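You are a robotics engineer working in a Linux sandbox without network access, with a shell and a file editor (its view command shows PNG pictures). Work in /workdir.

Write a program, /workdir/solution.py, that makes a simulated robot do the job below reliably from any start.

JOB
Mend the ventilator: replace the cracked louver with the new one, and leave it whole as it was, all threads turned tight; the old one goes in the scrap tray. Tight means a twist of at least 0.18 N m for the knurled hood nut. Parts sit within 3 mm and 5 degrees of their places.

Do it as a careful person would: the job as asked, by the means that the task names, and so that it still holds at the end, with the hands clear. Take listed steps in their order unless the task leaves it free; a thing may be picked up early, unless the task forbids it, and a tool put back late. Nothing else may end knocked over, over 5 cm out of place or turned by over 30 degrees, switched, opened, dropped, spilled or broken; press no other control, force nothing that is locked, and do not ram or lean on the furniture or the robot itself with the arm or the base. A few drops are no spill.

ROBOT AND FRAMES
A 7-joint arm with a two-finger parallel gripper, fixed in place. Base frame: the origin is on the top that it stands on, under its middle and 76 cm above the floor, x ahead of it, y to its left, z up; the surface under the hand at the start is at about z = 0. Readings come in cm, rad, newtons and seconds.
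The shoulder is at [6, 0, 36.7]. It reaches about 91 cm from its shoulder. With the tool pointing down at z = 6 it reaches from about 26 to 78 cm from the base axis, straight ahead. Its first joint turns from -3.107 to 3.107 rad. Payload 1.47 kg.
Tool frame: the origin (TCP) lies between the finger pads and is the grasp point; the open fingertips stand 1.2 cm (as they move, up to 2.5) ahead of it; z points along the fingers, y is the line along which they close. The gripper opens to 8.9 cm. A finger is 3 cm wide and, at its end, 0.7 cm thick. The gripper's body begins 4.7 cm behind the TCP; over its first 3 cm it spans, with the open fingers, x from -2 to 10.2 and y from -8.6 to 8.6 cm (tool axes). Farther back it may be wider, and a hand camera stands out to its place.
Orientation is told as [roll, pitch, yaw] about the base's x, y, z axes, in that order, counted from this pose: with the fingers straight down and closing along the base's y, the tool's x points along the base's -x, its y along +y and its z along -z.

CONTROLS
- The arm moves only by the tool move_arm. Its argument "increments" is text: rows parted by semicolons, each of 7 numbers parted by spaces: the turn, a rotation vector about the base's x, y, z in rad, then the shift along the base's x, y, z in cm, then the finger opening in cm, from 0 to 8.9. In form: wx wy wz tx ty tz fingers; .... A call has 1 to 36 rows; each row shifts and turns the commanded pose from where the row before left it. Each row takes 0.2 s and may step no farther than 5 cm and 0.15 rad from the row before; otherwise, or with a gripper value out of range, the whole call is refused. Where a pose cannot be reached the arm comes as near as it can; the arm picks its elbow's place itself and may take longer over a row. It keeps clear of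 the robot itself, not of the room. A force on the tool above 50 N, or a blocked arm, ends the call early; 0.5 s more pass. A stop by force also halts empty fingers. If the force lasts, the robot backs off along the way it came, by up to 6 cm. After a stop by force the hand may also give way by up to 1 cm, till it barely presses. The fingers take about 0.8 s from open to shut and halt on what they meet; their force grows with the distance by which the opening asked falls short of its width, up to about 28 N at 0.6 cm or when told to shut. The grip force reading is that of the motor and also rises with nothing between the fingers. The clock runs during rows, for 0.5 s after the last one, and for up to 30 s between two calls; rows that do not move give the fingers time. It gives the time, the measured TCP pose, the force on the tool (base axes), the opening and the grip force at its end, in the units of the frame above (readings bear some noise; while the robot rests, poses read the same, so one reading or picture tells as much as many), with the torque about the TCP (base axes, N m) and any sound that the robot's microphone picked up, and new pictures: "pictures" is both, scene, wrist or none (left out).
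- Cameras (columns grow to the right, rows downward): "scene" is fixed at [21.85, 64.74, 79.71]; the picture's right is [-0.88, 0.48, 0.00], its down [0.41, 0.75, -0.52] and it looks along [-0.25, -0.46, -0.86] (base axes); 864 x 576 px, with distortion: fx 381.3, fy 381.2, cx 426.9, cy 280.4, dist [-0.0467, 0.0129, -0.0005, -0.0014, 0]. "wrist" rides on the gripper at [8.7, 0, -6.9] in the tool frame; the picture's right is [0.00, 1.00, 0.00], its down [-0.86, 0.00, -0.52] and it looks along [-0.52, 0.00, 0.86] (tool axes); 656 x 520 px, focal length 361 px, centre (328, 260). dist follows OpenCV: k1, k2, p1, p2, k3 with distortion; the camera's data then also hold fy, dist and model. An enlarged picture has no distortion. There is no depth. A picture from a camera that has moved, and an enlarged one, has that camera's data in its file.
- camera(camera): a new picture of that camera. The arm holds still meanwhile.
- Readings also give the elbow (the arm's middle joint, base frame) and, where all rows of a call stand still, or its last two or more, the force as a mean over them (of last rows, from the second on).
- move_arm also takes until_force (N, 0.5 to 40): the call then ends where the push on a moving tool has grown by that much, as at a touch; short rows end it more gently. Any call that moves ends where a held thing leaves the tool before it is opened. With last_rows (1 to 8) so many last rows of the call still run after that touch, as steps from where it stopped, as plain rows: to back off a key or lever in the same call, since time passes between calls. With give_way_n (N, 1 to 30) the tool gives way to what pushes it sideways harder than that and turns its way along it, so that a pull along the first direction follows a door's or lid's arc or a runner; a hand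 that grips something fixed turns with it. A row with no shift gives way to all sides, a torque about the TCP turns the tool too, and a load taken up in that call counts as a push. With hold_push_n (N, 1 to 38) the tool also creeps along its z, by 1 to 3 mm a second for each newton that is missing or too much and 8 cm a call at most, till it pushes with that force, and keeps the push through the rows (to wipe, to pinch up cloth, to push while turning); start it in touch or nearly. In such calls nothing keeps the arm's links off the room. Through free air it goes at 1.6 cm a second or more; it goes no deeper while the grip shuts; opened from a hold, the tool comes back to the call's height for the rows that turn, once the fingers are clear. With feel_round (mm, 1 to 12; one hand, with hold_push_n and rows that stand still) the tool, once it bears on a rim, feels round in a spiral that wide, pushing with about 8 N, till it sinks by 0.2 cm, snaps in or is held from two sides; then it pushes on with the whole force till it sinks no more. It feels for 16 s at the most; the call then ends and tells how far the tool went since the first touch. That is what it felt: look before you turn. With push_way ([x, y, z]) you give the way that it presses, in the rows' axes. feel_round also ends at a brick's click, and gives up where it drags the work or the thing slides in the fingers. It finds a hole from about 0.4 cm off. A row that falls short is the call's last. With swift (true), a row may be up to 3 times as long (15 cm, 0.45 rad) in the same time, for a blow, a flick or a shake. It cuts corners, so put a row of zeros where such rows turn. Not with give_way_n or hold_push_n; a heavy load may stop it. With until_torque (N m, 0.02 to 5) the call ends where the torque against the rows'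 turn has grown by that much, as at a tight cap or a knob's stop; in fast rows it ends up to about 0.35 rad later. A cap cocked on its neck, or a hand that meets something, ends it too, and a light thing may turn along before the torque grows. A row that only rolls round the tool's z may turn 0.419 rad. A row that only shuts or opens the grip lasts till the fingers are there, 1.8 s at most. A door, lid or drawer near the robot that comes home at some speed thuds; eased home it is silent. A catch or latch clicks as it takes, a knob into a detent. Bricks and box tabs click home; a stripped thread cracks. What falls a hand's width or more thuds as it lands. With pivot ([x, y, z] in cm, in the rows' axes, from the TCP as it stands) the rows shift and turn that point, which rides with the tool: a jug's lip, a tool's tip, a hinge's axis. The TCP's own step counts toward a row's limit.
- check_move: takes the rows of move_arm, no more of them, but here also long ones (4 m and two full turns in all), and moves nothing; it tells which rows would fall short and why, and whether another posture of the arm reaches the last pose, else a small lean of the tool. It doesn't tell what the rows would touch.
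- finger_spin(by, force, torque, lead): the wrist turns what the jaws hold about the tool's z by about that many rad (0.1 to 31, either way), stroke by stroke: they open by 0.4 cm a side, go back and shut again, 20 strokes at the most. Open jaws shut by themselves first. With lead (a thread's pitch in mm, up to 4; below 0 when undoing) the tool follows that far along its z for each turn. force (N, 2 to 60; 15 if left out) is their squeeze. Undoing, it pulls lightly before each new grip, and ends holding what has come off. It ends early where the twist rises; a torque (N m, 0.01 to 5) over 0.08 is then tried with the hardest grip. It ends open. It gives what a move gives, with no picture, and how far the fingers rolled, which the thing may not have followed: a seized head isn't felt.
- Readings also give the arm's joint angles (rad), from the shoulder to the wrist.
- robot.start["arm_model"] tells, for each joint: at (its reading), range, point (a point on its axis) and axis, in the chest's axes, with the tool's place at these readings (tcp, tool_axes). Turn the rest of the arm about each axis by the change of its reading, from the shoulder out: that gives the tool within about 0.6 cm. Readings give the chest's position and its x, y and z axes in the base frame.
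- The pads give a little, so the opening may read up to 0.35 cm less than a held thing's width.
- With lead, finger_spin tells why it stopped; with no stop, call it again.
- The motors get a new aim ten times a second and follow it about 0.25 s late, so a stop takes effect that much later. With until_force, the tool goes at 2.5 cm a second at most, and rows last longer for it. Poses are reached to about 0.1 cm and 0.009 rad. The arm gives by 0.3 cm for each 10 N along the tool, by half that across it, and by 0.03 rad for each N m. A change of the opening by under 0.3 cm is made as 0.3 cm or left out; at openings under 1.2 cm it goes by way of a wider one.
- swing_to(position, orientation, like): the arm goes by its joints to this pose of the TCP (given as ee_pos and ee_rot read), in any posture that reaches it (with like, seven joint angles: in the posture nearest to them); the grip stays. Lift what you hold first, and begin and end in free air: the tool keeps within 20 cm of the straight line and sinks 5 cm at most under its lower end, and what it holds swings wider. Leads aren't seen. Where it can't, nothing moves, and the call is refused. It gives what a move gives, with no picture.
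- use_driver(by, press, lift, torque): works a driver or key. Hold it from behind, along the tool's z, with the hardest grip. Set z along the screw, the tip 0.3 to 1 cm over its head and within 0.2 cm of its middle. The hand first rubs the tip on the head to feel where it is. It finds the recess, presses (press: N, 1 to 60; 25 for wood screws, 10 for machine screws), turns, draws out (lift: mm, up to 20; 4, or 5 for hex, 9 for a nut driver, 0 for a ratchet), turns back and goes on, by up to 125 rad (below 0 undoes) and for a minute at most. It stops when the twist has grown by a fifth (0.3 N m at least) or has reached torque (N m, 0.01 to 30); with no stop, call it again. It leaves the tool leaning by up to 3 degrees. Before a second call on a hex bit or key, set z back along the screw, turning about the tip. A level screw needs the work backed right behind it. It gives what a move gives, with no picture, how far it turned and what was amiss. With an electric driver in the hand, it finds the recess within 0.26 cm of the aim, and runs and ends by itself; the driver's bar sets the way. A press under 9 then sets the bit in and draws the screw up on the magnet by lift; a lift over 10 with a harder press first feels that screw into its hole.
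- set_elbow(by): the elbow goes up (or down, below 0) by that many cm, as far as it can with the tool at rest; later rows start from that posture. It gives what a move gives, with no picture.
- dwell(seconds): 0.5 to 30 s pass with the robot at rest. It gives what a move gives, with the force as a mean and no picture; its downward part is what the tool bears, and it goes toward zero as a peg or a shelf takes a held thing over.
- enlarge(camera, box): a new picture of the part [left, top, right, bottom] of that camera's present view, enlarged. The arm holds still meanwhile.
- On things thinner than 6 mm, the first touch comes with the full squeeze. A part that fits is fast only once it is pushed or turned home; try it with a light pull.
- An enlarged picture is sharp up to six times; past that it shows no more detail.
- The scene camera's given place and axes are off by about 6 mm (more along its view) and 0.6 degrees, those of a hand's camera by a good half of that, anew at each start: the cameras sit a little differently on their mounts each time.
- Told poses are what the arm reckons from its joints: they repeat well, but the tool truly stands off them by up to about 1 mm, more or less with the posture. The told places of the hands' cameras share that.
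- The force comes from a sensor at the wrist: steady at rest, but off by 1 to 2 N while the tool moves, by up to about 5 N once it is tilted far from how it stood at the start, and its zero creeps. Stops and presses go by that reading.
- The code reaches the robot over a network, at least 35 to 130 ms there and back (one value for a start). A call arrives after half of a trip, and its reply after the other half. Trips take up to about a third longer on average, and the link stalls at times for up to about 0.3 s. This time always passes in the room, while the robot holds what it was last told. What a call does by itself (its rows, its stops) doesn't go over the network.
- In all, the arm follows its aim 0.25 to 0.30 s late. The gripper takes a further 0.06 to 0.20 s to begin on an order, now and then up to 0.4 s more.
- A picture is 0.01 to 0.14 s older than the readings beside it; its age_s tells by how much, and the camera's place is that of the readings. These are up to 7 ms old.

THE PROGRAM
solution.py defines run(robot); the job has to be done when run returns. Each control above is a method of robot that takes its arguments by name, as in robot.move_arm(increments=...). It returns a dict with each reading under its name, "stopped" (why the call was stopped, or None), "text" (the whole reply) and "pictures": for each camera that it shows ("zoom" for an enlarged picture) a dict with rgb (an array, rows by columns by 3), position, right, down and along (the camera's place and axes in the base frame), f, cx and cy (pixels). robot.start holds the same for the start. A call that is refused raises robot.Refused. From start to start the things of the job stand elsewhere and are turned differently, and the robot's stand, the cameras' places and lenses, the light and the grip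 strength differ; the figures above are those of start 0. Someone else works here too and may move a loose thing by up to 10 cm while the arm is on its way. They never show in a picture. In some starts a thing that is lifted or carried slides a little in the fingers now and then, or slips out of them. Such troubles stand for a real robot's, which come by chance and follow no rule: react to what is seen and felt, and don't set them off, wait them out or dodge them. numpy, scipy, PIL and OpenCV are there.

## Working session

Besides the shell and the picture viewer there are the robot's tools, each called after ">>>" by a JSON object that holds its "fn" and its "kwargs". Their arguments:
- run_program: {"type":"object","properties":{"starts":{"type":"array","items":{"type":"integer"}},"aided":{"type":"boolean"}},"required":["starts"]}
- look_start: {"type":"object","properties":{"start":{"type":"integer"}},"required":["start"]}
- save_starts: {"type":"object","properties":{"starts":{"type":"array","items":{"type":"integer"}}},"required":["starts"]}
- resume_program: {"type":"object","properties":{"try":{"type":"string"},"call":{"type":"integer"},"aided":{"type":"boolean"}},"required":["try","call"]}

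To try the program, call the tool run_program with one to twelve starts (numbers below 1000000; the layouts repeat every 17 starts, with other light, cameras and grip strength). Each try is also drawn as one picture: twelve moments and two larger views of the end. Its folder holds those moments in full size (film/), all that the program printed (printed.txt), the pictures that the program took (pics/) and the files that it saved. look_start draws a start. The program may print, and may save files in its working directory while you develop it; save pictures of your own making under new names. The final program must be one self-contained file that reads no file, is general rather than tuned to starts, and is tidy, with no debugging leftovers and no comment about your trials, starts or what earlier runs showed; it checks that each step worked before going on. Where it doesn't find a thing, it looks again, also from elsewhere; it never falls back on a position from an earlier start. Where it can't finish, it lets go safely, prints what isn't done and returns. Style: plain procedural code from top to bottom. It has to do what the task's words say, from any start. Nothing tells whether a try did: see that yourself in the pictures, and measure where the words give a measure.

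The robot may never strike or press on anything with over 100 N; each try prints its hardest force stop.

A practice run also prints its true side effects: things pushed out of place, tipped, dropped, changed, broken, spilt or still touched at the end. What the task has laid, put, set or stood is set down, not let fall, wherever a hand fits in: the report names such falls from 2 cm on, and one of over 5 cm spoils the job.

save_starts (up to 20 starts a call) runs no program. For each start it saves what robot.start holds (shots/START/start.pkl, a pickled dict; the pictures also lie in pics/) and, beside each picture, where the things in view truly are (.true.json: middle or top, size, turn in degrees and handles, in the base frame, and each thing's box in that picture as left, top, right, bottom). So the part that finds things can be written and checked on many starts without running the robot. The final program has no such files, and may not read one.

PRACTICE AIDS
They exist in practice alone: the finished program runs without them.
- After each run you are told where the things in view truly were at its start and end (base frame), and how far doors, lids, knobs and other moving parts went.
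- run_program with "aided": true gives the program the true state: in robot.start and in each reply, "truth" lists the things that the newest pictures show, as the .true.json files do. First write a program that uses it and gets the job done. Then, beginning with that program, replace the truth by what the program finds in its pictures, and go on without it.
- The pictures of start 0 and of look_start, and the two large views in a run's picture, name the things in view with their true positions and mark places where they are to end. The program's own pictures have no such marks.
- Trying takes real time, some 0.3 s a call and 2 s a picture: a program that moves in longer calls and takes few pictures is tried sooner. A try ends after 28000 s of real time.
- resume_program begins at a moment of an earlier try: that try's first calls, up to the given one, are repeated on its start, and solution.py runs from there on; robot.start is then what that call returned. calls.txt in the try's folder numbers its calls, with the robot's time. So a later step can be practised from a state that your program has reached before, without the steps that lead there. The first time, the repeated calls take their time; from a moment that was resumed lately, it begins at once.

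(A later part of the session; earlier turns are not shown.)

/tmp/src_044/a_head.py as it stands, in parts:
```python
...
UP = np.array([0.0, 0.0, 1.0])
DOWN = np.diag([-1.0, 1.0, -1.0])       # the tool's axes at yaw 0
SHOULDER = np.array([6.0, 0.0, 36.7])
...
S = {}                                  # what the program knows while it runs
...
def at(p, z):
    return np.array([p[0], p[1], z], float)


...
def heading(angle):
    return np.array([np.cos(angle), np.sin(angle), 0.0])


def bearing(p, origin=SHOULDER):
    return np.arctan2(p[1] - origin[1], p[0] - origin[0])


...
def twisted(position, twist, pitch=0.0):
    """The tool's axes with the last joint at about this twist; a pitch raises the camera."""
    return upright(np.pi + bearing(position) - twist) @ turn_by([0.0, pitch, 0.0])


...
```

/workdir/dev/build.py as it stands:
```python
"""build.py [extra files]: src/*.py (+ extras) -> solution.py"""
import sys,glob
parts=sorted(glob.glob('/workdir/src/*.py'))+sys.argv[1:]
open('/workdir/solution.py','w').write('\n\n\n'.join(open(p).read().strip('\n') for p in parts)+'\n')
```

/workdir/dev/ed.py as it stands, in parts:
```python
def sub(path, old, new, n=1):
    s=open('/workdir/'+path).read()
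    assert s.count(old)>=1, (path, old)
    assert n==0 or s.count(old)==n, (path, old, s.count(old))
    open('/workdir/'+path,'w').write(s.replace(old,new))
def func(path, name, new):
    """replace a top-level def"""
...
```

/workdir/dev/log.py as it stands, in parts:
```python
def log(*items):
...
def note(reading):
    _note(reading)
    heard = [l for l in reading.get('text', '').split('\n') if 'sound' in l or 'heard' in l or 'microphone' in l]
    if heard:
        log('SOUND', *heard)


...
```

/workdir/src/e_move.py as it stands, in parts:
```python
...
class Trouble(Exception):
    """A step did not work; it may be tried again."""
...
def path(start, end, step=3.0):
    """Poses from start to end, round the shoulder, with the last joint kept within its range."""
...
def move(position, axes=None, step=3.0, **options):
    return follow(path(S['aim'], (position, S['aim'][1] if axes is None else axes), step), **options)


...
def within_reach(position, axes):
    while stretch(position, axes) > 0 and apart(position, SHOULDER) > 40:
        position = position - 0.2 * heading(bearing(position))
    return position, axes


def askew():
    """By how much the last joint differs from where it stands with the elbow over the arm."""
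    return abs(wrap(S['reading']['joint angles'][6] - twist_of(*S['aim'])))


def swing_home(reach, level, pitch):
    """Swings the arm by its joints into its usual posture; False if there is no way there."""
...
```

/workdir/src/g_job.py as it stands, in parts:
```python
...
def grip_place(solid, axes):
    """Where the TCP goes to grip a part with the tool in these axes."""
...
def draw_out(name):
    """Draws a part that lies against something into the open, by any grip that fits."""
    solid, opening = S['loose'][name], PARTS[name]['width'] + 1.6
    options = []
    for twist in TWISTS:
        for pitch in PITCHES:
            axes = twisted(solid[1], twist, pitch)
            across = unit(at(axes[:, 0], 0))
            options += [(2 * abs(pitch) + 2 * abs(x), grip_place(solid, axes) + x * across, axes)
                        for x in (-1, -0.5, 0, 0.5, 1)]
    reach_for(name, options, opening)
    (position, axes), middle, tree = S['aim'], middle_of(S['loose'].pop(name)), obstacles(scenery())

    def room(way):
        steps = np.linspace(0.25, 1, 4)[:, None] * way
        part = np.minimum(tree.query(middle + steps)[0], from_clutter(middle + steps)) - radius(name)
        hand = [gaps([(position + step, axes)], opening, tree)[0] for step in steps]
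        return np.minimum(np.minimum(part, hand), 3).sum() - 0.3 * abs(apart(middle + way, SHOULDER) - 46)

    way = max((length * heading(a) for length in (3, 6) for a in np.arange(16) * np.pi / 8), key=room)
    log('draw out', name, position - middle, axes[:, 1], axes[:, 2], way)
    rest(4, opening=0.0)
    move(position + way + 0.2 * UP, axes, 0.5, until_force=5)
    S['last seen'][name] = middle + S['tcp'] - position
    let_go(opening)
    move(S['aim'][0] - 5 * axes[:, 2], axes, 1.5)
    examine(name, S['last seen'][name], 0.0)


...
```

```bash
cd /workdir && tail -3 runs/045_start11/looks.txt | cut -c1-200; cat > dev/x_swing.py <<'EOF'
def run(robot):
    S.clear()
    S.update({'robot': robot, 'opening': 0.0, 'held': None})
    note(robot.start)
    J = lambda: np.round(S['reading']['joint angles'], 2)
    print(S['tcp'], J(), S['reading']['ee_rot'], S['reading']['opening'])
    ok = swing_home(42, 42, 0.0)
    print('direct', ok, J())
    if not ok:
        print('via', swing_home(60, 56, 1.2), J(), S['tcp'])
        print('home', swing_home(42, 42, 0.0), J(), S['tcp'])
    print(S['halt'], S['reading']['opening'])
EOF
python3 dev/build.py dev/log.py dev/x_swing.py
```

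```text
{"t": 644.8, "ee_pos": [39.99, 29.89, 38.02], "ee_rot": [-0.005, -0.005, -2.421], "opening": 3.36, "mount": [0.03398579171495439, 0.18512918164323308, 0.2596334813666614, 0.007980267207219907, 0.00410
{"t": 648.2, "ee_pos": [39.99, 29.89, 38.02], "ee_rot": [-0.005, -0.005, -2.421], "opening": 3.36, "mount": [0.03398579171495439, 0.18512918164323308, 0.2596334813666614, 0.007980267207219907, 0.00410
{"t": 654.6, "ee_pos": [40.02, 29.88, 37.99], "ee_rot": [-0.005, -0.004, -2.421], "opening": 3.36, "mount": [0.03398579171495439, 0.18512918164323308, 0.2596334813666614, 0.007980267207219907, 0.00410
```

>>> {"fn": "resume_program", "kwargs": {"try": "045_start11", "call": 311, "aided": true}}

```text
start 11: the program ran to its end; ended at 630 s after 3 calls; force stops 0; side effects: wj hood nut is still touched; picture: runs/047_start11/film.png
truly, at the start (base frame, cm): cover pole middle [53.2, 16.3, 9.9], turned -120.0 degrees; louver middle [27.0, 21.9, 1.7], turned -7.0 degrees; rain hood middle [53.2, 16.3, 16.9], turned -120.0 degrees; knurled hood nut middle [53.2, 16.3, 19.7], turned -120.0 degrees; cracked louver middle [53.2, 16.3, 14.2], turned -120.0 degrees; scrap tray top [61.9, 35.0, 0.4], turned -135.0 degrees; cover pole leaflet middle [33.5, -21.3, 13.3], turned -121.0 degrees; grey canvas swatch middle [71.6, -11.2, 1.5], turned 135.0 degrees
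truly, at the end (base frame, cm): cover pole middle [53.2, 16.3, 9.9], turned -120.0 degrees; louver middle [53.3, 16.3, 14.2], turned -31.0 degrees; rain hood middle [53.2, 16.3, 16.9], turned -5.0 degrees; knurled hood nut middle [40.0, 29.8, 36.4], turned -41.0 degrees; cracked louver middle [61.8, 35.1, 2.1], turned -149.0 degrees; scrap tray top [61.9, 35.0, 0.4], turned -135.0 degrees; scrap tray middle [61.9, 35.0, 1.4], turned -135.0 degrees
truly, parts that move: second job file cabinet drawer slides from 0 (shut) to 535 (open) mm: 0 at the start, 0 to 0 on the way, 0 at the end
[40.04 29.83 38.04] [ 0.15  0.63  1.02  1.29  2.62 -1.5  -2.75] [-0.005, -0.004, -2.42] 3.36
direct False [ 0.15  0.63  1.02  1.29  2.62 -1.5  -2.75]
via False [ 0.15  0.63  1.02  1.29  2.62 -1.5  -2.75] [40.04 29.83 38.04]
home False [ 0.15  0.63  1.02  1.29  2.62 -1.5  -2.75] [40.04 29.83 38.04]
 3.36
```

```bash
cd /workdir && cat > dev/x_swing.py <<'EOF'
def run(robot):
    S.clear()
    S.update({'robot': robot, 'opening': 0.0, 'held': None})
    note(robot.start)
    J = lambda: np.round(S['reading']['joint angles'], 2)
    def sw(reach, z, twist, pitch, like):
        p = at(SHOULDER + reach * heading(bearing(S['tcp'])), z)
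        try:
            note(robot.swing_to(position=p.tolist(), orientation=Rotation.from_matrix(twisted(p, twist, pitch) @ DOWN).as_euler('xyz').tolist(), **({'like': like} if like else {})))
            S['aim'] = S['tcp'], S['tool']
            print('ok', reach, z, twist, pitch, like, J(), S['reading']['clock'])
            return True
        except robot.Refused as e:
            print('refused', reach, z, twist, pitch, like, e)
    a = float(bearing(S['tcp']))
    for args in ((42, 42, -1.5, 0, [a, 0, 0, 1.7, 0, 1.4, -1.5]), (42, 42, 1.5, 0, [a, 0, 0, 1.7, 0, 1.4, 1.5]), (50, 50, 0, 0.5, [a, 0, 0, 1.7, 0, 0.9, 0]),
                 (42, 55, 0, 0, [a, 0, 0, 1.7, 0, 1.4, 0]), (55, 42, 0, 0, [a, 0, 0, 1.7, 0, 1.4, 0]), (42, 30, 0, 0, [a, 0, 0, 1.7, 0, 1.4, 0]),
                 (60, 56, 0, 1.2, None)):
        if sw(*args):
            break
    print('home', swing_home(42, 42, 0.0), J(), S['tcp'])
EOF
python3 dev/build.py dev/log.py dev/x_swing.py
```

```text
(no output)
```

>>> {"fn": "resume_program", "kwargs": {"try": "045_start11", "call": 311, "aided": true}}

```text
start 11: the program ran to its end; ended at 632 s after 8 calls; force stops 0; side effects: wj hood nut is still touched; picture: runs/048_start11/film.png
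truly, at the start (base frame, cm): cover pole middle [53.2, 16.3, 9.9], turned -120.0 degrees; louver middle [27.0, 21.9, 1.7], turned -7.0 degrees; rain hood middle [53.2, 16.3, 16.9], turned -120.0 degrees; knurled hood nut middle [53.2, 16.3, 19.7], turned -120.0 degrees; cracked louver middle [53.2, 16.3, 14.2], turned -120.0 degrees; scrap tray top [61.9, 35.0, 0.4], turned -135.0 degrees; cover pole leaflet middle [33.5, -21.3, 13.3], turned -121.0 degrees; grey canvas swatch middle [71.6, -11.2, 1.5], turned 135.0 degrees
truly, at the end (base frame, cm): cover pole middle [53.2, 16.3, 9.9], turned -120.0 degrees; louver middle [53.3, 16.3, 14.2], turned -31.0 degrees; rain hood middle [53.2, 16.3, 16.9], turned -5.0 degrees; knurled hood nut middle [52.2, 40.5, 55.4], turned -46.0 degrees; cracked louver middle [61.8, 35.1, 2.1], turned -149.0 degrees; scrap tray top [61.9, 35.0, 0.4], turned -135.0 degrees
refused 42 42 -1.5 0 [0.7195782380038013, 0, 0, 1.7, 0, 1.4, -1.5] it found no way there; nothing moved
refused 42 42 1.5 0 [0.7195782380038013, 0, 0, 1.7, 0, 1.4, 1.5] it found no way there; nothing moved
refused 50 50 0 0.5 [0.7195782380038013, 0, 0, 1.7, 0, 0.9, 0] it found no way there; nothing moved
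refused 42 55 0 0 [0.7195782380038013, 0, 0, 1.7, 0, 1.4, 0] it found no way there; nothing moved
refused 55 42 0 0 [0.7195782380038013, 0, 0, 1.7, 0, 1.4, 0] it found no way there; nothing moved
refused 42 30 0 0 [0.7195782380038013, 0, 0, 1.7, 0, 1.4, 0] it found no way there; nothing moved
ok 60 56 0 1.2 None [-0.84  0.17  1.85  1.74  2.14 -0.4  -2.22] 632.1
home False [-0.84  0.17  1.85  1.74  2.14 -0.4  -2.22] [51.05 39.58 55.98]
```

```bash
cd /workdir && for f in $(grep -l SWING runs/*/log.txt); do echo $f; grep -B4 -A2 -m1 SWING $f | cut -c1-140; done; cat > dev/x_swing.py <<'EOF'
def run(robot):
    S.clear()
    S.update({'robot': robot, 'opening': 0.0, 'held': None})
    note(robot.start)
    J = lambda: np.round(S['reading']['joint angles'], 2)
    def sw(reach, z, twist, pitch, like):
        p = at(SHOULDER + reach * heading(bearing(S['tcp'])), z)
        try:
            note(robot.swing_to(position=p.tolist(), orientation=Rotation.from_matrix(twisted(p, twist, pitch) @ DOWN).as_euler('xyz').tolist(), **({'like': like} if like else {})))
            S['aim'] = S['tcp'], S['tool']
            print('ok', reach, z, twist, pitch, like, J(), S['reading']['clock'])
            return True
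        except robot.Refused as e:
            print('refused', reach, z, twist, pitch, like, e)
    a = round(float(bearing(S['tcp'])), 2)
    for pitch in (0.3, 0.6, 0.9, 1.2, 1.4):
        p = at(SHOULDER + (45 + 12 * pitch) * heading(a), 38 + 12 * pitch)
        move(p, twisted(p, 0, pitch))
        print('moved', pitch, J(), S['halt'])
        note(robot.set_elbow(by=30))
        print('elbow', pitch, J(), S['halt'])
        if sw(45 + 12 * pitch, 38 + 12 * pitch, 0, pitch, [a, 0, 0, 1.7, 0, 1.4 - pitch, 0]):
            break
    print('home', swing_home(42, 42, 0.0), J(), S['tcp'])
EOF
python3 dev/build.py dev/log.py dev/x_swing.py
```

```text
runs/031_start7/log.txt
232   held? 0.72 0.72 [-0.83 0.00 1.55] [0.44 -0.00 0.90]
232 held nut 0.72 [-0.81 0.00 1.53] [0.46 -0.00 0.89]
238 park [64.00 8.00 0.00] 0.10 0.26
244 set down nut -0.32
254 SWING [-0.07 1.36 1.40 0.53 1.82 -1.65 -1.63]
264   bore 0.91 1.33
264   bore 0.93 1.41
runs/043_start130/log.txt
224   held? 0.56 0.58 [-0.76 -0.00 -0.22] [0.43 0.00 0.90]
224 held new louver 0.56 [-0.63 0.00 -0.30] [0.44 0.00 0.90]
230 park [40.00 28.00 0.00] True
235 set down new louver -0.07
246 SWING [-0.04 0.54 1.11 1.46 2.66 -1.43 -2.73]
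258 tumbled new louver [[1.03 40.60 27.00 2.70 -0.46 -0.89 0.00] [1.03 40.60 27.00 2.70 0.46 0.89 0.00] [0.43 40.20 26.30 1.70 0.00 0.00 1.0
258 slats -32.34 [-0.46 -0.89 0.00]
runs/045_start11/log.txt
618 part nut 0.82 0.95 [40.00 29.88 0.00] [0.00 0.00 1.00]
626   held? 0.87 0.85 [-0.01 0.00 2.80] [0.00 0.00 -1.00]
626   held? 0.87 0.85 [-0.03 -0.00 2.82] [0.00 0.00 -1.00]
626 held nut 0.87 [-0.03 0.00 2.83] [0.00 0.00 -1.00]
630 SWING [0.15 0.63 1.02 1.29 2.62 -1.50 -2.75]
630 TROUBLE the arm cannot be unwound: it found no way there; nothing moved [40.04 29.85 38.05] 3.36 
633 SWING [0.53 0.48 0.30 1.27 3.00 -1.42 -3.04]
runs/045_start3/log.txt
247   held? 0.77 0.80 [-0.53 0.00 1.41] [0.43 0.00 0.90]
247 held nut 0.77 [-0.51 -0.00 1.40] [0.42 0.00 0.91]
252 park [42.00 42.00 0.00] True
258 set down nut -0.42
270 SWING [0.98 1.06 -0.59 0.46 -2.63 -1.67 3.00]
282   bore 0.92 1.16
282   bore 0.91 1.24
```

>>> {"fn": "resume_program", "kwargs": {"try": "045_start11", "call": 311, "aided": true}}

```text
start 11: the program ran to its end; ended at 647 s after 16 calls; force stops 0; side effects: wj hood nut is still touched; picture: runs/049_start11/film.png
truly, at the start (base frame, cm): cover pole middle [53.2, 16.3, 9.9], turned -120.0 degrees; louver middle [27.0, 21.9, 1.7], turned -7.0 degrees; rain hood middle [53.2, 16.3, 16.9], turned -120.0 degrees; knurled hood nut middle [53.2, 16.3, 19.7], turned -120.0 degrees; cracked louver middle [53.2, 16.3, 14.2], turned -120.0 degrees; scrap tray top [61.9, 35.0, 0.4], turned -135.0 degrees; cover pole leaflet middle [33.5, -21.3, 13.3], turned -121.0 degrees; grey canvas swatch middle [71.6, -11.2, 1.5], turned 135.0 degrees
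truly, at the end (base frame, cm): cover pole middle [53.2, 16.3, 9.9], turned -120.0 degrees; louver middle [53.3, 16.3, 14.2], turned -31.0 degrees; rain hood middle [53.2, 16.3, 16.9], turned -5.0 degrees; knurled hood nut middle [37.6, 27.6, 40.4], turned -41.0 degrees; cracked louver middle [61.8, 35.1, 2.1], turned -149.0 degrees
moved 0.3 [ 0.02  0.46  1.09  1.4   2.62 -1.24 -2.76] 
elbow 0.3 [ 0.08  0.42  0.97  1.4   2.7  -1.22 -2.81] out of reach
refused 48.6 41.6 0 0.3 [0.72, 0, 0, 1.7, 0, 1.0999999999999999, 0] it found no way there; nothing moved
moved 0.6 [-0.19  0.3   1.2   1.52  2.65 -0.94 -2.77] 
elbow 0.6 [ 0.01  0.22  0.88  1.5   2.84 -0.91 -2.91] out of reach
refused 52.2 45.2 0 0.6 [0.72, 0, 0, 1.7, 0, 0.7999999999999999, 0] it found no way there; nothing moved
moved 0.9 [-0.14  0.06  0.92  1.64  3.01 -0.57 -3.03] 
elbow 0.9 [-0.14  0.06  0.92  1.64  3.01 -0.57 -3.03] out of reach
refused 55.8 48.8 0 0.9 [0.72, 0, 0, 1.7, 0, 0.4999999999999999, 0] it found no way there; nothing moved
moved 1.2 [-0.8   0.35  1.94  2.02  1.46 -0.51 -1.61] 
elbow 1.2 [-1.65  0.12  2.61  2.04  1.56 -0.25 -1.52] out of reach
refused 59.4 52.4 0 1.2 [0.72, 0, 0, 1.7, 0, 0.19999999999999996, 0] it found no way there; nothing moved
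moved 1.4 [-0.76  0.31  1.76  2.19  0.63 -0.57 -0.81] 
elbow 1.4 [-0.83  0.23  1.78  2.21  0.52 -0.54 -0.65] out of reach
refused 61.8 54.8 0 1.4 [0.72, 0, 0, 1.7, 0, 0.0, 0] it found no way there; nothing moved
home True [ 0.72 -0.2   0.    1.99  0.    1.35  0.  ] [37.59 27.62 42.03]
```

```bash
cd /workdir && cat > /tmp/e.py <<'EOF'
import sys; sys.path.insert(0,'/workdir/dev')
from ed import *
func('src/e_move.py','swing_home','''
def swing_home():
    """Swings the arm by its joints into its usual posture; False if there is no way there."""
    angle = float(bearing(S['tcp']))
    position = at(SHOULDER + 42 * heading(angle), 42)
    orientation = Rotation.from_matrix(twisted(position, 0.0) @ DOWN).as_euler('xyz')
    try:
        note(S['robot'].swing_to(position=position.tolist(), orientation=orientation.tolist(),
                                 like=[angle, 0.0, 0.0, 1.7, 0.0, 1.4, 0.0]))
    except S['robot'].Refused:
        return False
    S['aim'] = S['tcp'], S['tool']
    return True
''')
func('src/e_move.py','straighten','''
def straighten():
    """Brings the elbow over the arm.  A wound-up arm is lifted and swung back; where that is refused,
    the tool is first pointed outward, which takes the wrist through its straight position."""
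    note(S['robot'].set_elbow(by=30))
    if askew() < 1.2 and abs(S['reading']['joint angles'][4]) < 2.0:
        return
    move(*within_reach(at(S['tcp'], 38), S['tool']))
    log('SWING', S['reading']['joint angles'])
    outward = at(SHOULDER + 62 * heading(bearing(S['tcp'])), 55)
    for pitch in (1.4, 1.55, 1.7):
        if swing_home():
            return
        move(outward, twisted(outward, 0.0, pitch))
        note(S['robot'].set_elbow(by=30))
        log('OUTWARD', S['reading']['joint angles'], S['tcp'])
    raise Trouble('the arm cannot be unwound')
''')
EOF
python3 /tmp/e.py; cat > dev/x_swing.py <<'EOF'
def run(robot):
    S.clear()
    S.update({'robot': robot, 'opening': 0.0, 'held': None})
    note(robot.start)
    straighten()
    print(open('log.txt').read(), S['reading']['joint angles'], S['tcp'], S['reading']['opening'])
EOF
python3 dev/build.py dev/log.py dev/x_swing.py
```

```text
(no output)
```

>>> {"fn": "resume_program", "kwargs": {"try": "045_start11", "call": 311, "aided": true}}

```text
start 11: the program ran to its end; ended at 640 s after 6 calls; force stops 0; side effects: wj hood nut is still touched; picture: runs/050_start11/film.png
truly, at the start (base frame, cm): cover pole middle [53.2, 16.3, 9.9], turned -120.0 degrees; louver middle [27.0, 21.9, 1.7], turned -7.0 degrees; rain hood middle [53.2, 16.3, 16.9], turned -120.0 degrees; knurled hood nut middle [53.2, 16.3, 19.7], turned -120.0 degrees; cracked louver middle [53.2, 16.3, 14.2], turned -120.0 degrees; scrap tray top [61.9, 35.0, 0.4], turned -135.0 degrees; cover pole leaflet middle [33.5, -21.3, 13.3], turned -121.0 degrees; grey canvas swatch middle [71.6, -11.2, 1.5], turned 135.0 degrees
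truly, at the end (base frame, cm): cover pole middle [53.2, 16.3, 9.9], turned -120.0 degrees; louver middle [53.3, 16.3, 14.2], turned -31.0 degrees; rain hood middle [53.2, 16.3, 16.9], turned -5.0 degrees; knurled hood nut middle [37.5, 27.6, 40.3], turned -41.0 degrees; cracked louver middle [61.8, 35.1, 2.1], turned -149.0 degrees
632 SWING [0.53 0.48 0.30 1.27 3.01 -1.42 -3.04]
637 OUTWARD [-0.86 0.18 1.77 2.21 0.46 -0.52 -0.55] [52.54 40.97 55.02]
 [0.712, -0.197, 0.007, 1.984, 0.002, 1.36, -0.002] [37.55 27.68 41.99] 3.36
```

```bash
cd /workdir && cat > /tmp/e.py <<'EOF'
import sys; sys.path.insert(0,'/workdir/dev')
from ed import *
sub('src/e_move.py','''    for pitch in (1.4, 1.55, 1.7):
        if swing_home():
            return
        move(outward, twisted(outward, 0.0, pitch))
        note(S['robot'].set_elbow(by=30))
        log('OUTWARD', S['reading']['joint angles'], S['tcp'])
    raise Trouble('the arm cannot be unwound')''','''    for pitch in (1.4, 1.6):
        if swing_home():
            return
        move(outward, twisted(outward, 0.0, pitch))
        note(S['robot'].set_elbow(by=30))
        log('OUTWARD', S['reading']['joint angles'], S['tcp'])
    if not swing_home():
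        raise Trouble('the arm cannot be unwound')''')
sub('src/g_job.py','''            options += [(2 * abs(pitch) + 2 * abs(x), grip_place(solid, axes) + x * across, axes)
                        for x in (-1, -0.5, 0, 0.5, 1)]
''','''            position = grip_place(solid, axes)
            options += [(2 * abs(pitch) + 2 * abs(x), position + x * across, axes) for x in (-1, -0.5, 0, 0.5, 1)]
            if name.endswith('louver'):
                options.append((2 * abs(pitch) + 3, position + 1.9 * UP, axes))
''')
EOF
python3 /tmp/e.py; python3 dev/build.py dev/log.py dev/x_chaos.py
```

```text
(no output)
```

>>> {"fn": "run_program", "kwargs": {"starts": [10,3,12,13,14,15,16,0,2,5,7,9], "aided": true}}

```text
start 10: the program ran to its end; ended at 729 s after 279 calls; force stops 0; side effects: none; picture: runs/051_start10/film.png
truly, at the start (base frame, cm): cover pole middle [52.3, -17.8, 9.9], turned 179.0 degrees; louver middle [48.8, 10.4, 1.7], turned 41.0 degrees; rain hood middle [52.3, -17.8, 16.9], turned 179.0 degrees; knurled hood nut middle [52.3, -17.8, 19.7], turned 179.0 degrees; cracked louver middle [52.3, -17.8, 14.2], turned 179.0 degrees; scrap tray top [68.5, -14.0, 0.4], turned -180.0 degrees; cover pole leaflet middle [20.6, -27.2, 13.3], turned -166.0 degrees
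truly, at the end (base frame, cm): cover pole middle [52.3, -17.7, 9.9], turned 179.0 degrees; louver middle [48.8, 10.4, 1.7], turned 41.0 degrees; rain hood middle [52.3, -17.7, 16.9], turned 179.0 degrees; knurled hood nut middle [35.4, -22.7, 1.5], turned -58.0 degrees; scrap tray top [68.5, -14.0, 0.4], turned -180.0 degrees; scrap tray middle [68.5, -14.0, 1.4], turned -180.0 degrees
DROP nut t 179 at [ 52. -18.  26.] from pole 0 [([35.4, -22.7, 1.5], 0)]
Trying again: the nut left the fingers
Stopped: the nut is not to be seen. Not done: take the nut off; take the hood off; put the cracked louver in the scrap tray; put the new louver on; put the hood on; screw the nut on tight.

start 3: the program ran to its end; ended at 1091 s after 451 calls; force stops 0; side effects: wj hood nut on the floor; picture: runs/051_start3/film.png
truly, at the start (base frame, cm): cover pole middle [45.0, 25.2, 9.9], turned -126.0 degrees; louver middle [25.8, 17.6, 1.7], turned -16.0 degrees; rain hood middle [45.0, 25.2, 16.9], turned -126.0 degrees; knurled hood nut middle [45.0, 25.2, 19.7], turned -126.0 degrees; cracked louver middle [45.0, 25.2, 14.2], turned -126.0 degrees; scrap tray top [61.9, 35.0, 0.4], turned -135.0 degrees
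truly, at the end (base frame, cm): cover pole middle [45.0, 25.2, 9.9], turned -126.0 degrees; louver middle [45.1, 25.2, 14.2], turned 114.0 degrees; rain hood middle [45.1, 25.2, 16.9], turned -54.0 degrees; cracked louver middle [61.6, 35.2, 2.1], turned -172.0 degrees; scrap tray top [61.9, 35.0, 0.4], turned -135.0 degrees; scrap tray middle [61.9, 35.0, 1.4], turned -135.0 degrees
DROP hood t 201 at [44. 30. 28.] from pole 5 [([38.3, 42.1, 1.6], 0)]
Trying again: the hood left the fingers
DROP cracked louver t 285 at [45. 25. 26.] from pole 0 [([45.0, 25.2, 14.2], 0)]
Trying again: the cracked louver left the fingers
Trying again: the new louver is not where it was
DROP new louver t 369 at [35. 18.  5.] from pole 13 [([34.9, 17.7, 1.7], 0)]
Trying again: the new louver left the fingers
DROP hood t 471 at [38. 44.  7.] from pole 20 [([38.2, 44.1, 1.6], 0)]
Trying again: the hood left the fingers
DROP nut t 559 at [40. 29. 26.] from pole 6 [([19.7, 44.9, -74.8], 178)]
Trying again: the nut left the fingers
Stopped: the nut is not to be seen. Not done: screw the nut on tight.

start 12: the program ran to its end; ended at 802 s after 298 calls; force stops 0; side effects: wj hood nut on the floor; picture: runs/051_start12/film.png
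truly, at the start (base frame, cm): cover pole middle [49.3, 21.9, 9.9], turned -120.0 degrees; louver middle [28.1, 21.6, 1.7], turned -66.0 degrees; rain hood middle [49.3, 21.9, 16.9], turned -120.0 degrees; knurled hood nut middle [49.3, 21.9, 19.7], turned -120.0 degrees; cracked louver middle [49.3, 21.9, 14.2], turned -120.0 degrees; scrap tray top [54.8, 42.1, 0.4], turned -135.0 degrees; scrap tray middle [54.8, 42.1, 1.4], turned -135.0 degrees
truly, at the end (base frame, cm): cover pole middle [49.3, 21.9, 9.9], turned -120.0 degrees; louver middle [28.1, 21.6, 1.7], turned -66.0 degrees; rain hood middle [49.3, 21.9, 16.9], turned -120.0 degrees; cracked louver middle [49.3, 21.9, 14.2], turned -120.0 degrees; scrap tray top [54.8, 42.1, 0.4], turned -135.0 degrees; scrap tray middle [54.8, 42.1, 1.4], turned -135.0 degrees; blue canvas swatch middle [70.5, 1.9, 1.5], turned 135.0 degrees; teal canvas swatch middle [76.5, 7.9, 1.5], turned 135.0 degrees; swatch rest middle [73.5, 4.9, 0.7], turned 135.0 degrees; grey canvas swatch middle [64.5, -4.1, 1.5], turned 135.0 degrees; yellow canvas swatch middle [82.5, 13.9, 1.5], turned 135.0 degrees
DROP nut t 181 at [46. 26. 26.] from pole 5 [([0.1, 48.3, -74.3], 90)]
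Trying again: the nut left the fingers
Stopped: the nut is not to be seen. Not done: take the nut off; take the hood off; put the cracked louver in the scrap tray; put the new louver on; put the hood on; screw the nut on tight.

start 13: the program ran to its end; ended at 777 s after 292 calls; force stops 0; side effects: wj hood nut on the floor; picture: runs/051_start13/film.png
truly, at the start (base frame, cm): cover pole middle [44.4, 27.8, 9.9], turned -105.0 degrees; louver middle [24.4, 38.9, 1.7], turned 22.0 degrees; rain hood middle [44.4, 27.8, 16.9], turned -105.0 degrees; knurled hood nut middle [44.4, 27.8, 19.7], turned -105.0 degrees; cracked louver middle [44.4, 27.8, 14.2], turned -105.0 degrees; scrap tray top [58.3, 45.6, 0.4], turned -135.0 degrees
truly, at the end (base frame, cm): cover pole middle [44.5, 27.9, 9.9], turned -105.0 degrees; louver middle [24.4, 38.9, 1.7], turned 22.0 degrees; rain hood middle [44.4, 27.9, 16.9], turned -105.0 degrees; cracked louver middle [44.4, 27.9, 14.2], turned -105.0 degrees; scrap tray top [58.3, 45.6, 0.4], turned -135.0 degrees; scrap tray middle [58.3, 45.6, 1.4], turned -135.0 degrees
DROP nut t 188 at [42. 34. 26.] from pole 7 [([69.2, 69.8, -74.3], 90)]
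Trying again: the nut left the fingers
Stopped: the nut is not to be seen. Not done: take the nut off; take the hood off; put the cracked louver in the scrap tray; put the new louver on; put the hood on; screw the nut on tight.

start 14: the program ran to its end; ended at 952 s after 432 calls; force stops 0; side effects: none; picture: runs/051_start14/film.png
truly, at the start (base frame, cm): cover pole middle [45.4, 34.9, 9.9], turned -144.0 degrees; louver middle [31.5, 24.6, 1.7], turned -180.0 degrees; rain hood middle [45.4, 34.9, 16.9], turned -144.0 degrees; knurled hood nut middle [45.4, 34.9, 19.7], turned -144.0 degrees; cracked louver middle [45.4, 34.9, 14.2], turned -144.0 degrees; scrap tray top [58.3, 45.6, 0.4], turned -135.0 degrees
truly, at the end (base frame, cm): cover pole middle [45.4, 34.9, 9.9], turned -144.0 degrees; louver middle [45.5, 34.9, 14.2], turned -155.0 degrees; rain hood middle [45.5, 34.9, 16.9], turned -149.0 degrees; knurled hood nut middle [45.4, 34.9, 19.7], turned 48.0 degrees; cracked louver middle [58.4, 45.6, 2.1], turned -16.0 degrees; scrap tray top [58.3, 45.6, 0.4], turned -135.0 degrees; scrap tray middle [58.3, 45.6, 1.4], turned -135.0 degrees
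DROP cracked louver t 250 at [45. 35. 27.] from pole 0 [([33.3, 45.2, 2.7], 26)]
Trying again: the cracked louver left the fingers
Trying again: the cracked louver is not where it was
Trying again: the new louver is not where it was
DROP new louver t 602 at [34. 19.  3.] from pole 19 [([33.5, 21.2, 1.7], 0)]
Trying again: the new louver left the fingers
DROP hood t 693 at [20. 36.  6.] from pole 25 [([20.0, 36.0, 1.6], 0)]
Trying again: the hood left the fingers
Trying again: the nut is not where it was
DROP nut t 775 at [30. 48.  4.] from pole 20 [([30.5, 47.7, 1.2], 0)]
Trying again: the nut left the fingers
The ventilator is mended.

start 15: the program ran to its end; ended at 546 s after 275 calls; force stops 0; side effects: none; picture: runs/051_start15/film.png
truly, at the start (base frame, cm): cover pole middle [41.6, 33.2, 9.9], turned -136.0 degrees; louver middle [23.2, 38.4, 1.7], turned 145.0 degrees; rain hood middle [41.6, 33.2, 16.9], turned -136.0 degrees; knurled hood nut middle [41.6, 33.2, 19.7], turned -136.0 degrees; cracked louver middle [41.6, 33.2, 14.2], turned -136.0 degrees; scrap tray top [58.3, 45.6, 0.4], turned -135.0 degrees; cover pole leaflet middle [36.4, -0.7, 13.3], turned -130.0 degrees
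truly, at the end (base frame, cm): cover pole middle [41.6, 33.2, 9.9], turned -136.0 degrees; louver middle [23.2, 38.4, 1.7], turned 145.0 degrees; rain hood middle [50.2, 32.8, 2.1], turned 17.0 degrees; knurled hood nut middle [26.0, 26.0, 1.2], turned -41.0 degrees; cracked louver middle [41.6, 33.3, 14.2], turned -136.0 degrees; scrap tray top [60.1, 46.0, 0.4], turned -138.0 degrees; scrap tray middle [60.1, 46.0, 1.4], turned -138.0 degrees
DROP nut t 170 at [42. 36. 26.] from pole 3 [([41.2, 55.3, 1.2], 180)]
Trying again: the nut left the fingers
Trying again: the arm was stopped on its way: out of reach
DROP hood t 361 at [49. 33. 28.] from pole 7 [([51.0, 32.1, 1.6], 180)]
Trying again: the hood left the fingers
Trying again: the fingers met something on their way to the hood
Trying again: the fingers met something on their way to the hood
Trying again: the hood is not where it was
Trying again: the fingers met something on their way to the hood
Trying again: the fingers met something on their way to the hood
Trying again: the fingers met something on their way to the hood
Trying again: the fingers met something on their way to the hood
Trying again: the fingers met something on their way to the hood
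Trying again: the fingers met something on their way to the hood
Stopped: the hood could not be brought to its place. Not done: take the hood off; put the cracked louver in the scrap tray; put the new louver on; put the hood on; screw the nut on tight.

start 16: the program ran to its end; ended at 711 s after 267 calls; force stops 0; side effects: wj hood nut on the floor; picture: runs/051_start16/film.png
truly, at the start (base frame, cm): cover pole middle [51.1, 29.5, 9.9], turned -118.0 degrees; louver middle [35.3, 24.2, 1.7], turned -139.0 degrees; rain hood middle [51.1, 29.5, 16.9], turned -118.0 degrees; knurled hood nut middle [51.1, 29.5, 19.7], turned -118.0 degrees; cracked louver middle [51.1, 29.5, 14.2], turned -118.0 degrees; scrap tray top [58.3, 45.6, 0.4], turned -135.0 degrees; cover pole leaflet middle [31.8, -9.3, 13.3], turned -147.0 degrees; grey canvas swatch middle [68.0, -0.6, 1.5], turned 135.0 degrees
truly, at the end (base frame, cm): cover pole middle [51.1, 29.5, 9.9], turned -118.0 degrees; louver middle [35.3, 24.2, 1.7], turned -139.0 degrees; rain hood middle [51.1, 29.5, 16.9], turned -118.0 degrees; cracked louver middle [51.1, 29.5, 14.2], turned -118.0 degrees; scrap tray top [58.3, 45.6, 0.4], turned -135.0 degrees; scrap tray middle [58.3, 45.6, 1.4], turned -135.0 degrees
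DROP nut t 170 at [51. 29. 26.] from pole 0 [([34.5, 81.8, -74.8], 180)]
Trying again: the nut left the fingers
Stopped: the nut is not to be seen. Not done: take the nut off; take the hood off; put the cracked louver in the scrap tray; put the new louver on; put the hood on; screw the nut on tight.

start 0: the program ran to its end; ended at 878 s after 404 calls; force stops 0; side effects: wj louvre old was dropped, not set down; picture: runs/051_start0/film.png
truly, at the start (base frame, cm): cover pole middle [54.7, 26.6, 9.9], turned -140.0 degrees; louver middle [36.0, 36.2, 1.7], turned -143.0 degrees; rain hood middle [54.7, 26.6, 16.9], turned -140.0 degrees; knurled hood nut middle [54.7, 26.6, 19.7], turned -140.0 degrees; scrap tray top [58.3, 45.6, 0.4], turned -135.0 degrees
truly, at the end (base frame, cm): cover pole middle [54.8, 26.7, 9.9], turned -140.0 degrees; rain hood middle [54.8, 26.7, 16.9], turned -130.0 degrees; knurled hood nut middle [54.8, 26.7, 19.7], turned 33.0 degrees; cracked louver middle [58.4, 45.4, 3.1], turned 52.0 degrees; scrap tray top [58.6, 45.7, 0.4], turned -133.0 degrees; scrap tray middle [58.6, 45.7, 1.4], turned -133.0 degrees; blue canvas swatch middle [74.0, 5.4, 1.5], turned 135.0 degrees
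DROP nut t 179 at [45. 26. 26.] from pole 10 [([22.3, 34.0, 1.5], 41)]
Trying again: the nut left the fingers
DROP hood t 273 at [24. 46. 28.] from pole 36 [([24.0, 45.2, 1.6], 0)]
Trying again: the hood left the fingers
DROP cracked louver t 360 at [58. 37. 27.] from pole 11 [([59.4, 47.8, 3.1], 90)]
Trying again: the cracked louver left the fingers
DROP new louver t 431 at [36. 36.  3.] from pole 21 [([36.3, 36.0, 1.7], 0)]
Trying again: the new louver left the fingers
DROP hood t 525 at [24. 46.  7.] from pole 36 [([24.2, 46.4, 1.6], 0)]
Trying again: the hood left the fingers
Trying again: the hood left the fingers
DROP nut t 658 at [36. 24.  5.] from pole 19 [([33.6, 25.5, 1.7], 90)]
Trying again: the nut left the fingers
The ventilator is mended.

start 2: the program ran to its end; ended at 869 s after 405 calls; force stops 0; side effects: none; picture: runs/051_start2/film.png
truly, at the start (base frame, cm): cover pole middle [52.9, 24.8, 9.9], turned -130.0 degrees; louver middle [47.4, 40.0, 1.7], turned -58.0 degrees; rain hood middle [52.9, 24.8, 16.9], turned -130.0 degrees; knurled hood nut middle [52.9, 24.8, 19.7], turned -130.0 degrees; cracked louver middle [52.9, 24.8, 14.2], turned -130.0 degrees; scrap tray top [58.3, 45.6, 0.4], turned -135.0 degrees
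truly, at the end (base frame, cm): cover pole middle [52.9, 24.9, 9.9], turned -130.0 degrees; louver middle [52.9, 24.9, 14.2], turned -69.0 degrees; rain hood middle [52.9, 24.9, 16.9], turned -141.0 degrees; knurled hood nut middle [52.9, 24.9, 19.7], turned -13.0 degrees; cracked louver middle [58.6, 45.4, 2.1], turned 165.0 degrees; scrap tray top [58.3, 45.6, 0.4], turned -135.0 degrees; scrap tray middle [58.3, 45.6, 1.4], turned -135.0 degrees; blue canvas swatch middle [74.0, 5.4, 1.5], turned 135.0 degrees
DROP nut t 192 at [45. 30. 26.] from pole 9 [([36.3, 45.5, 1.7], 90)]
Trying again: the nut left the fingers
DROP hood t 306 at [45. 37. 28.] from pole 14 [([43.6, 37.7, 3.3], 25)]
Trying again: the hood left the fingers
DROP cracked louver t 438 at [57. 37. 27.] from pole 13 [([61.5, 37.4, 1.7], 180)]
Trying again: the cracked louver left the fingers
DROP nut t 582 at [41. 32. 26.] from pole 14 [([80.6, 24.0, 1.7], 90)]
Trying again: the nut left the fingers
Trying again: there is no room for the hand at the nut
Trying again: there is no room for the hand at the nut
The ventilator is mended.

start 5: the program ran to its end; ended at 783 s after 305 calls; force stops 0; side effects: wj hood nut on the floor; picture: runs/051_start5/film.png
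truly, at the start (base frame, cm): cover pole middle [41.7, 33.3, 9.9], turned 78.0 degrees; louver middle [53.2, 50.5, 1.7], turned 1.0 degrees; rain hood middle [41.7, 33.3, 16.9], turned 78.0 degrees; knurled hood nut middle [41.7, 33.3, 19.7], turned 78.0 degrees; cracked louver middle [41.7, 33.3, 14.2], turned 78.0 degrees; scrap tray top [51.0, 16.5, 0.4], turned 90.0 degrees; scrap tray middle [51.0, 16.5, 1.4], turned 90.0 degrees
truly, at the end (base frame, cm): cover pole middle [41.7, 33.4, 9.9], turned 78.0 degrees; louver middle [53.2, 50.5, 1.7], turned 1.0 degrees; rain hood middle [41.7, 33.4, 16.9], turned 78.0 degrees; cracked louver middle [41.7, 33.4, 14.2], turned 78.0 degrees; scrap tray top [51.0, 16.5, 0.4], turned 90.0 degrees; grey canvas swatch middle [11.5, 42.3, 1.5], turned 0.0 degrees; blue canvas swatch middle [11.5, 33.8, 1.5], turned 0.0 degrees; swatch rest middle [11.5, 29.5, 0.7], turned 0.0 degrees; teal canvas swatch middle [11.5, 25.3, 1.5], turned 0.0 degrees; cover pole leaflet middle [22.7, 73.9, 13.3], turned 89.0 degrees; swatch book leaflet middle [-11.0, 56.9, 13.3], turned 0.0 degrees; brass binding nut middle [-7.5, 42.5, 0.7], turned 0.0 degrees; yellow canvas swatch middle [11.5, 16.8, 1.5], turned 0.0 degrees
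DROP nut t 169 at [49. 34. 26.] from pole 7 [([-3.4, 18.7, -74.3], 90)]
Trying again: the nut left the fingers
Stopped: the nut is not to be seen. Not done: take the nut off; take the hood off; put the cracked louver in the scrap tray; put the new louver on; put the hood on; screw the nut on tight.

start 7: the program ran to its end; ended at 680 s after 327 calls; force stops 0; side effects: none; picture: runs/051_start7/film.png
truly, at the start (base frame, cm): cover pole middle [54.5, -7.8, 9.9], turned 164.0 degrees; louver middle [59.2, -29.3, 1.7], turned -30.0 degrees; rain hood middle [54.5, -7.8, 16.9], turned 164.0 degrees; knurled hood nut middle [54.5, -7.8, 19.7], turned 164.0 degrees; scrap tray top [73.5, -19.0, 0.4], turned 180.0 degrees
truly, at the end (base frame, cm): 
Trying again: the nut left the fingers
DROP nut t 223 at [56.  4.  5.] from pole 12 [([60.3, 3.5, 1.2], 0)]
Trying again: the nut left the fingers
DROP cracked louver t 342 at [ 62. -11.  27.] from pole 8 [([63.2, -12.7, 2.7], 90)]
Trying again: the cracked louver left the fingers
DROP new louver t 461 at [ 59. -29.  14.] from pole 22 []
Trying again: the new louver left the fingers
Trying again: the arm was stopped on its way: out of reach
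Trying again: the arm was stopped on its way: out of reach
Trying again: the arm was stopped on its way: out of reach
Trying again: the arm was stopped on its way: out of reach
Trying again: the arm was stopped on its way: out of reach
Trying again: the arm was stopped on its way: out of reach
Trying again: the arm was stopped on its way: out of reach
Trying again: the arm was stopped on its way: out of reach
Trying again: the arm was stopped on its way: out of reach
Stopped: the new louver could not be brought to its place. Not done: put the new louver on; put the hood on; screw the nut on tight.

start 9: the program ran to its end; ended at 805 s after 378 calls; force stops 0; side effects: none; picture: runs/051_start9/film.png
truly, at the start (base frame, cm): cover pole middle [45.7, 23.2, 9.9], turned -110.0 degrees; louver middle [23.8, 35.0, 1.7], turned -109.0 degrees; rain hood middle [45.7, 23.2, 16.9], turned -110.0 degrees; knurled hood nut middle [45.7, 23.2, 19.7], turned -110.0 degrees; scrap tray top [54.8, 42.1, 0.4], turned -135.0 degrees
truly, at the end (base frame, cm): cover pole middle [45.8, 23.2, 9.9], turned -110.0 degrees; rain hood middle [45.8, 23.3, 16.9], turned -75.0 degrees; knurled hood nut middle [45.8, 23.2, 19.7], turned 79.0 degrees; cracked louver middle [55.0, 41.8, 2.1], turned -88.0 degrees; scrap tray top [54.8, 42.1, 0.4], turned -135.0 degrees; scrap tray middle [54.8, 42.1, 1.4], turned -135.0 degrees
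DROP hood t 208 at [56. 26. 28.] from pole 11 [([59.8, 26.8, 1.6], 0)]
Trying again: the hood left the fingers
DROP cracked louver t 292 at [47. 25. 27.] from pole 3 [([49.4, 31.4, 2.4], 16)]
Trying again: the cracked louver left the fingers
DROP new louver t 374 at [24. 35.  4.] from pole 25 [([23.5, 35.1, 1.7], 0)]
Trying again: the new louver left the fingers
Trying again: the fingers missed the hood
Trying again: the hood is not where it was
DROP hood t 488 at [65. 33. 20.] from pole 22 [([64.9, 33.3, 1.6], 0)]
Trying again: the hood left the fingers
Trying again: the hood left the fingers
DROP nut t 616 at [36. 40.  4.] from pole 19 [([36.2, 39.7, 1.2], 0)]
Trying again: the nut left the fingers
The ventilator is mended.
```

```bash
cd /workdir; python3 - <<'EOF'
import glob,re
n=0
for f in sorted(glob.glob('runs/*/log.txt')):
    L=open(f).read().split('\n'); n+=1
    for i,l in enumerate(L):
        if 'TROUBLE' in l and 'left the fingers' in l and 'DROP' not in L[i-1]:
            print(f[5:-8], l[:110], '|', L[i-1][:60])
print(n)
EOF
```

```text
015_start3 542 TROUBLE the nut left the fingers [59.48 14.11 26.07] 0.00 stopped in row 8: the held thing left the tool;  | 540 held nut 0.62 [-0.25 0.00 2.99] turned 0.66 [-0.27 -0.00
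016_start3 239 TROUBLE the new louver left the fingers [37.73 23.19 26.05] 0.51 stopped in row 13: the held thing left th | 236 held new louver 0.69 [0.06 0.00 2.92] [0.00 -0.00 -1.00]
016_start3 317 TROUBLE the hood left the fingers [38.02 44.03 9.41] 0.00 stopped in row 4: the held thing left the tool;  | 310 part hood 0.78 [38.04 44.04 0.00] [0.00 0.00 1.00]
016_start3 484 TROUBLE the hood left the fingers [42.45 35.05 27.60] 0.00 stopped in row 11: the held thing left the tool | 481 held hood 0.62 [-0.01 0.00 4.31] [-0.00 -0.00 -1.00]
018_start109 179 TROUBLE the hood left the fingers [65.99 8.08 18.45] 0.00 stopped in row 1: the held thing left the tool;  | 176 park [66.00 8.00 0.00] 0.59 16.41
018_start116 243 TROUBLE the new louver left the fingers [31.50 24.55 7.96] 0.32 stopped in row 4: the held thing left the  | 236 part new louver 0.67 0.92 [31.48 24.53 0.00] [0.00 0.00 
018_start117 244 TROUBLE the new louver left the fingers [23.14 38.34 18.03] 1.52 stopped in row 4: the held thing left the | 242 held new louver 0.75 [0.13 0.00 2.87] [0.00 0.00 -1.00]
035_start125 192 TROUBLE the nut left the fingers [42.03 44.00 24.22] 0.00 stopped in row 18: the held thing left the tool; | 192 SOUND heard: thud
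035_start131 249 TROUBLE the new louver left the fingers [30.69 24.34 14.90] 0.00 stopped in row 4: the held thing left the | 247 held new louver 0.81 [0.83 0.00 2.81] [-0.44 0.00 -0.90]
035_start131 354 TROUBLE the hood left the fingers [23.96 43.96 23.36] 0.00 stopped in row 6: the held thing left the tool; | 354 SOUND heard: thud
035_start131 433 TROUBLE the nut left the fingers [43.92 29.05 26.00] 0.00 stopped in row 15: the held thing left the tool; | 433 SOUND heard: thud
037_start125 274 TROUBLE the nut left the fingers [46.99 48.20 14.27] 0.00 stopped in row 14: the held thing left the tool; | 270 held nut 0.79 [-1.12 -0.00 1.62] [0.96 -0.00 -0.27]
041_start125 394 TROUBLE the new louver left the fingers [32.32 35.93 23.39] 0.00 stopped in row 6: the held thing left the | 394 SOUND heard: thud
044_start125 204 TROUBLE the hood left the fingers [29.98 21.97 16.30] 0.00 stopped in row 14: the held thing left the tool | 204 SOUND heard: thud
044_start125 288 TROUBLE the hood left the fingers [29.97 21.97 16.29] 0.00 stopped in row 5: the held thing left the tool; | 288 SOUND heard: thud
044_start144 256 TROUBLE the new louver left the fingers [-3.89 38.39 6.90] 4.28 stopped in row 3: the held thing left the  | 254 park [-4.00 38.00 0.00] True
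045_start0 235 TROUBLE the nut left the fingers [34.90 26.74 15.34] 0.00 stopped in row 23: the held thing left the tool; | 235 SOUND heard: thud
045_start0 596 TROUBLE the new louver left the fingers [43.33 34.23 26.11] 1.85 stopped in row 11: the held thing left th | 596 SOUND heard: thud
045_start6 821 TROUBLE the hood left the fingers [42.51 25.56 27.43] 0.00 stopped in row 12: the held thing left the tool | 821 SOUND heard: thud
045_start7 560 TROUBLE the new louver left the fingers [51.15 9.42 7.30] 4.24 stopped in row 3: the held thing left the t | 559 park [52.00 10.00 0.00] True
051_start0 575 TROUBLE the hood left the fingers [28.17 45.25 27.58] 0.00 stopped in row 9: the held thing left the tool; | 575 SOUND heard: thud
051_start7 168 TROUBLE the nut left the fingers [41.96 6.02 25.55] 0.48 stopped in row 18: the held thing left the tool;  | 168 SOUND heard: thud
051_start9 536 TROUBLE the hood left the fingers [64.98 33.16 19.76] 0.00 stopped in row 4: the held thing left the tool; | 534 held hood 0.78 [0.02 -0.00 4.99] [0.00 -0.00 -1.00]
98
```

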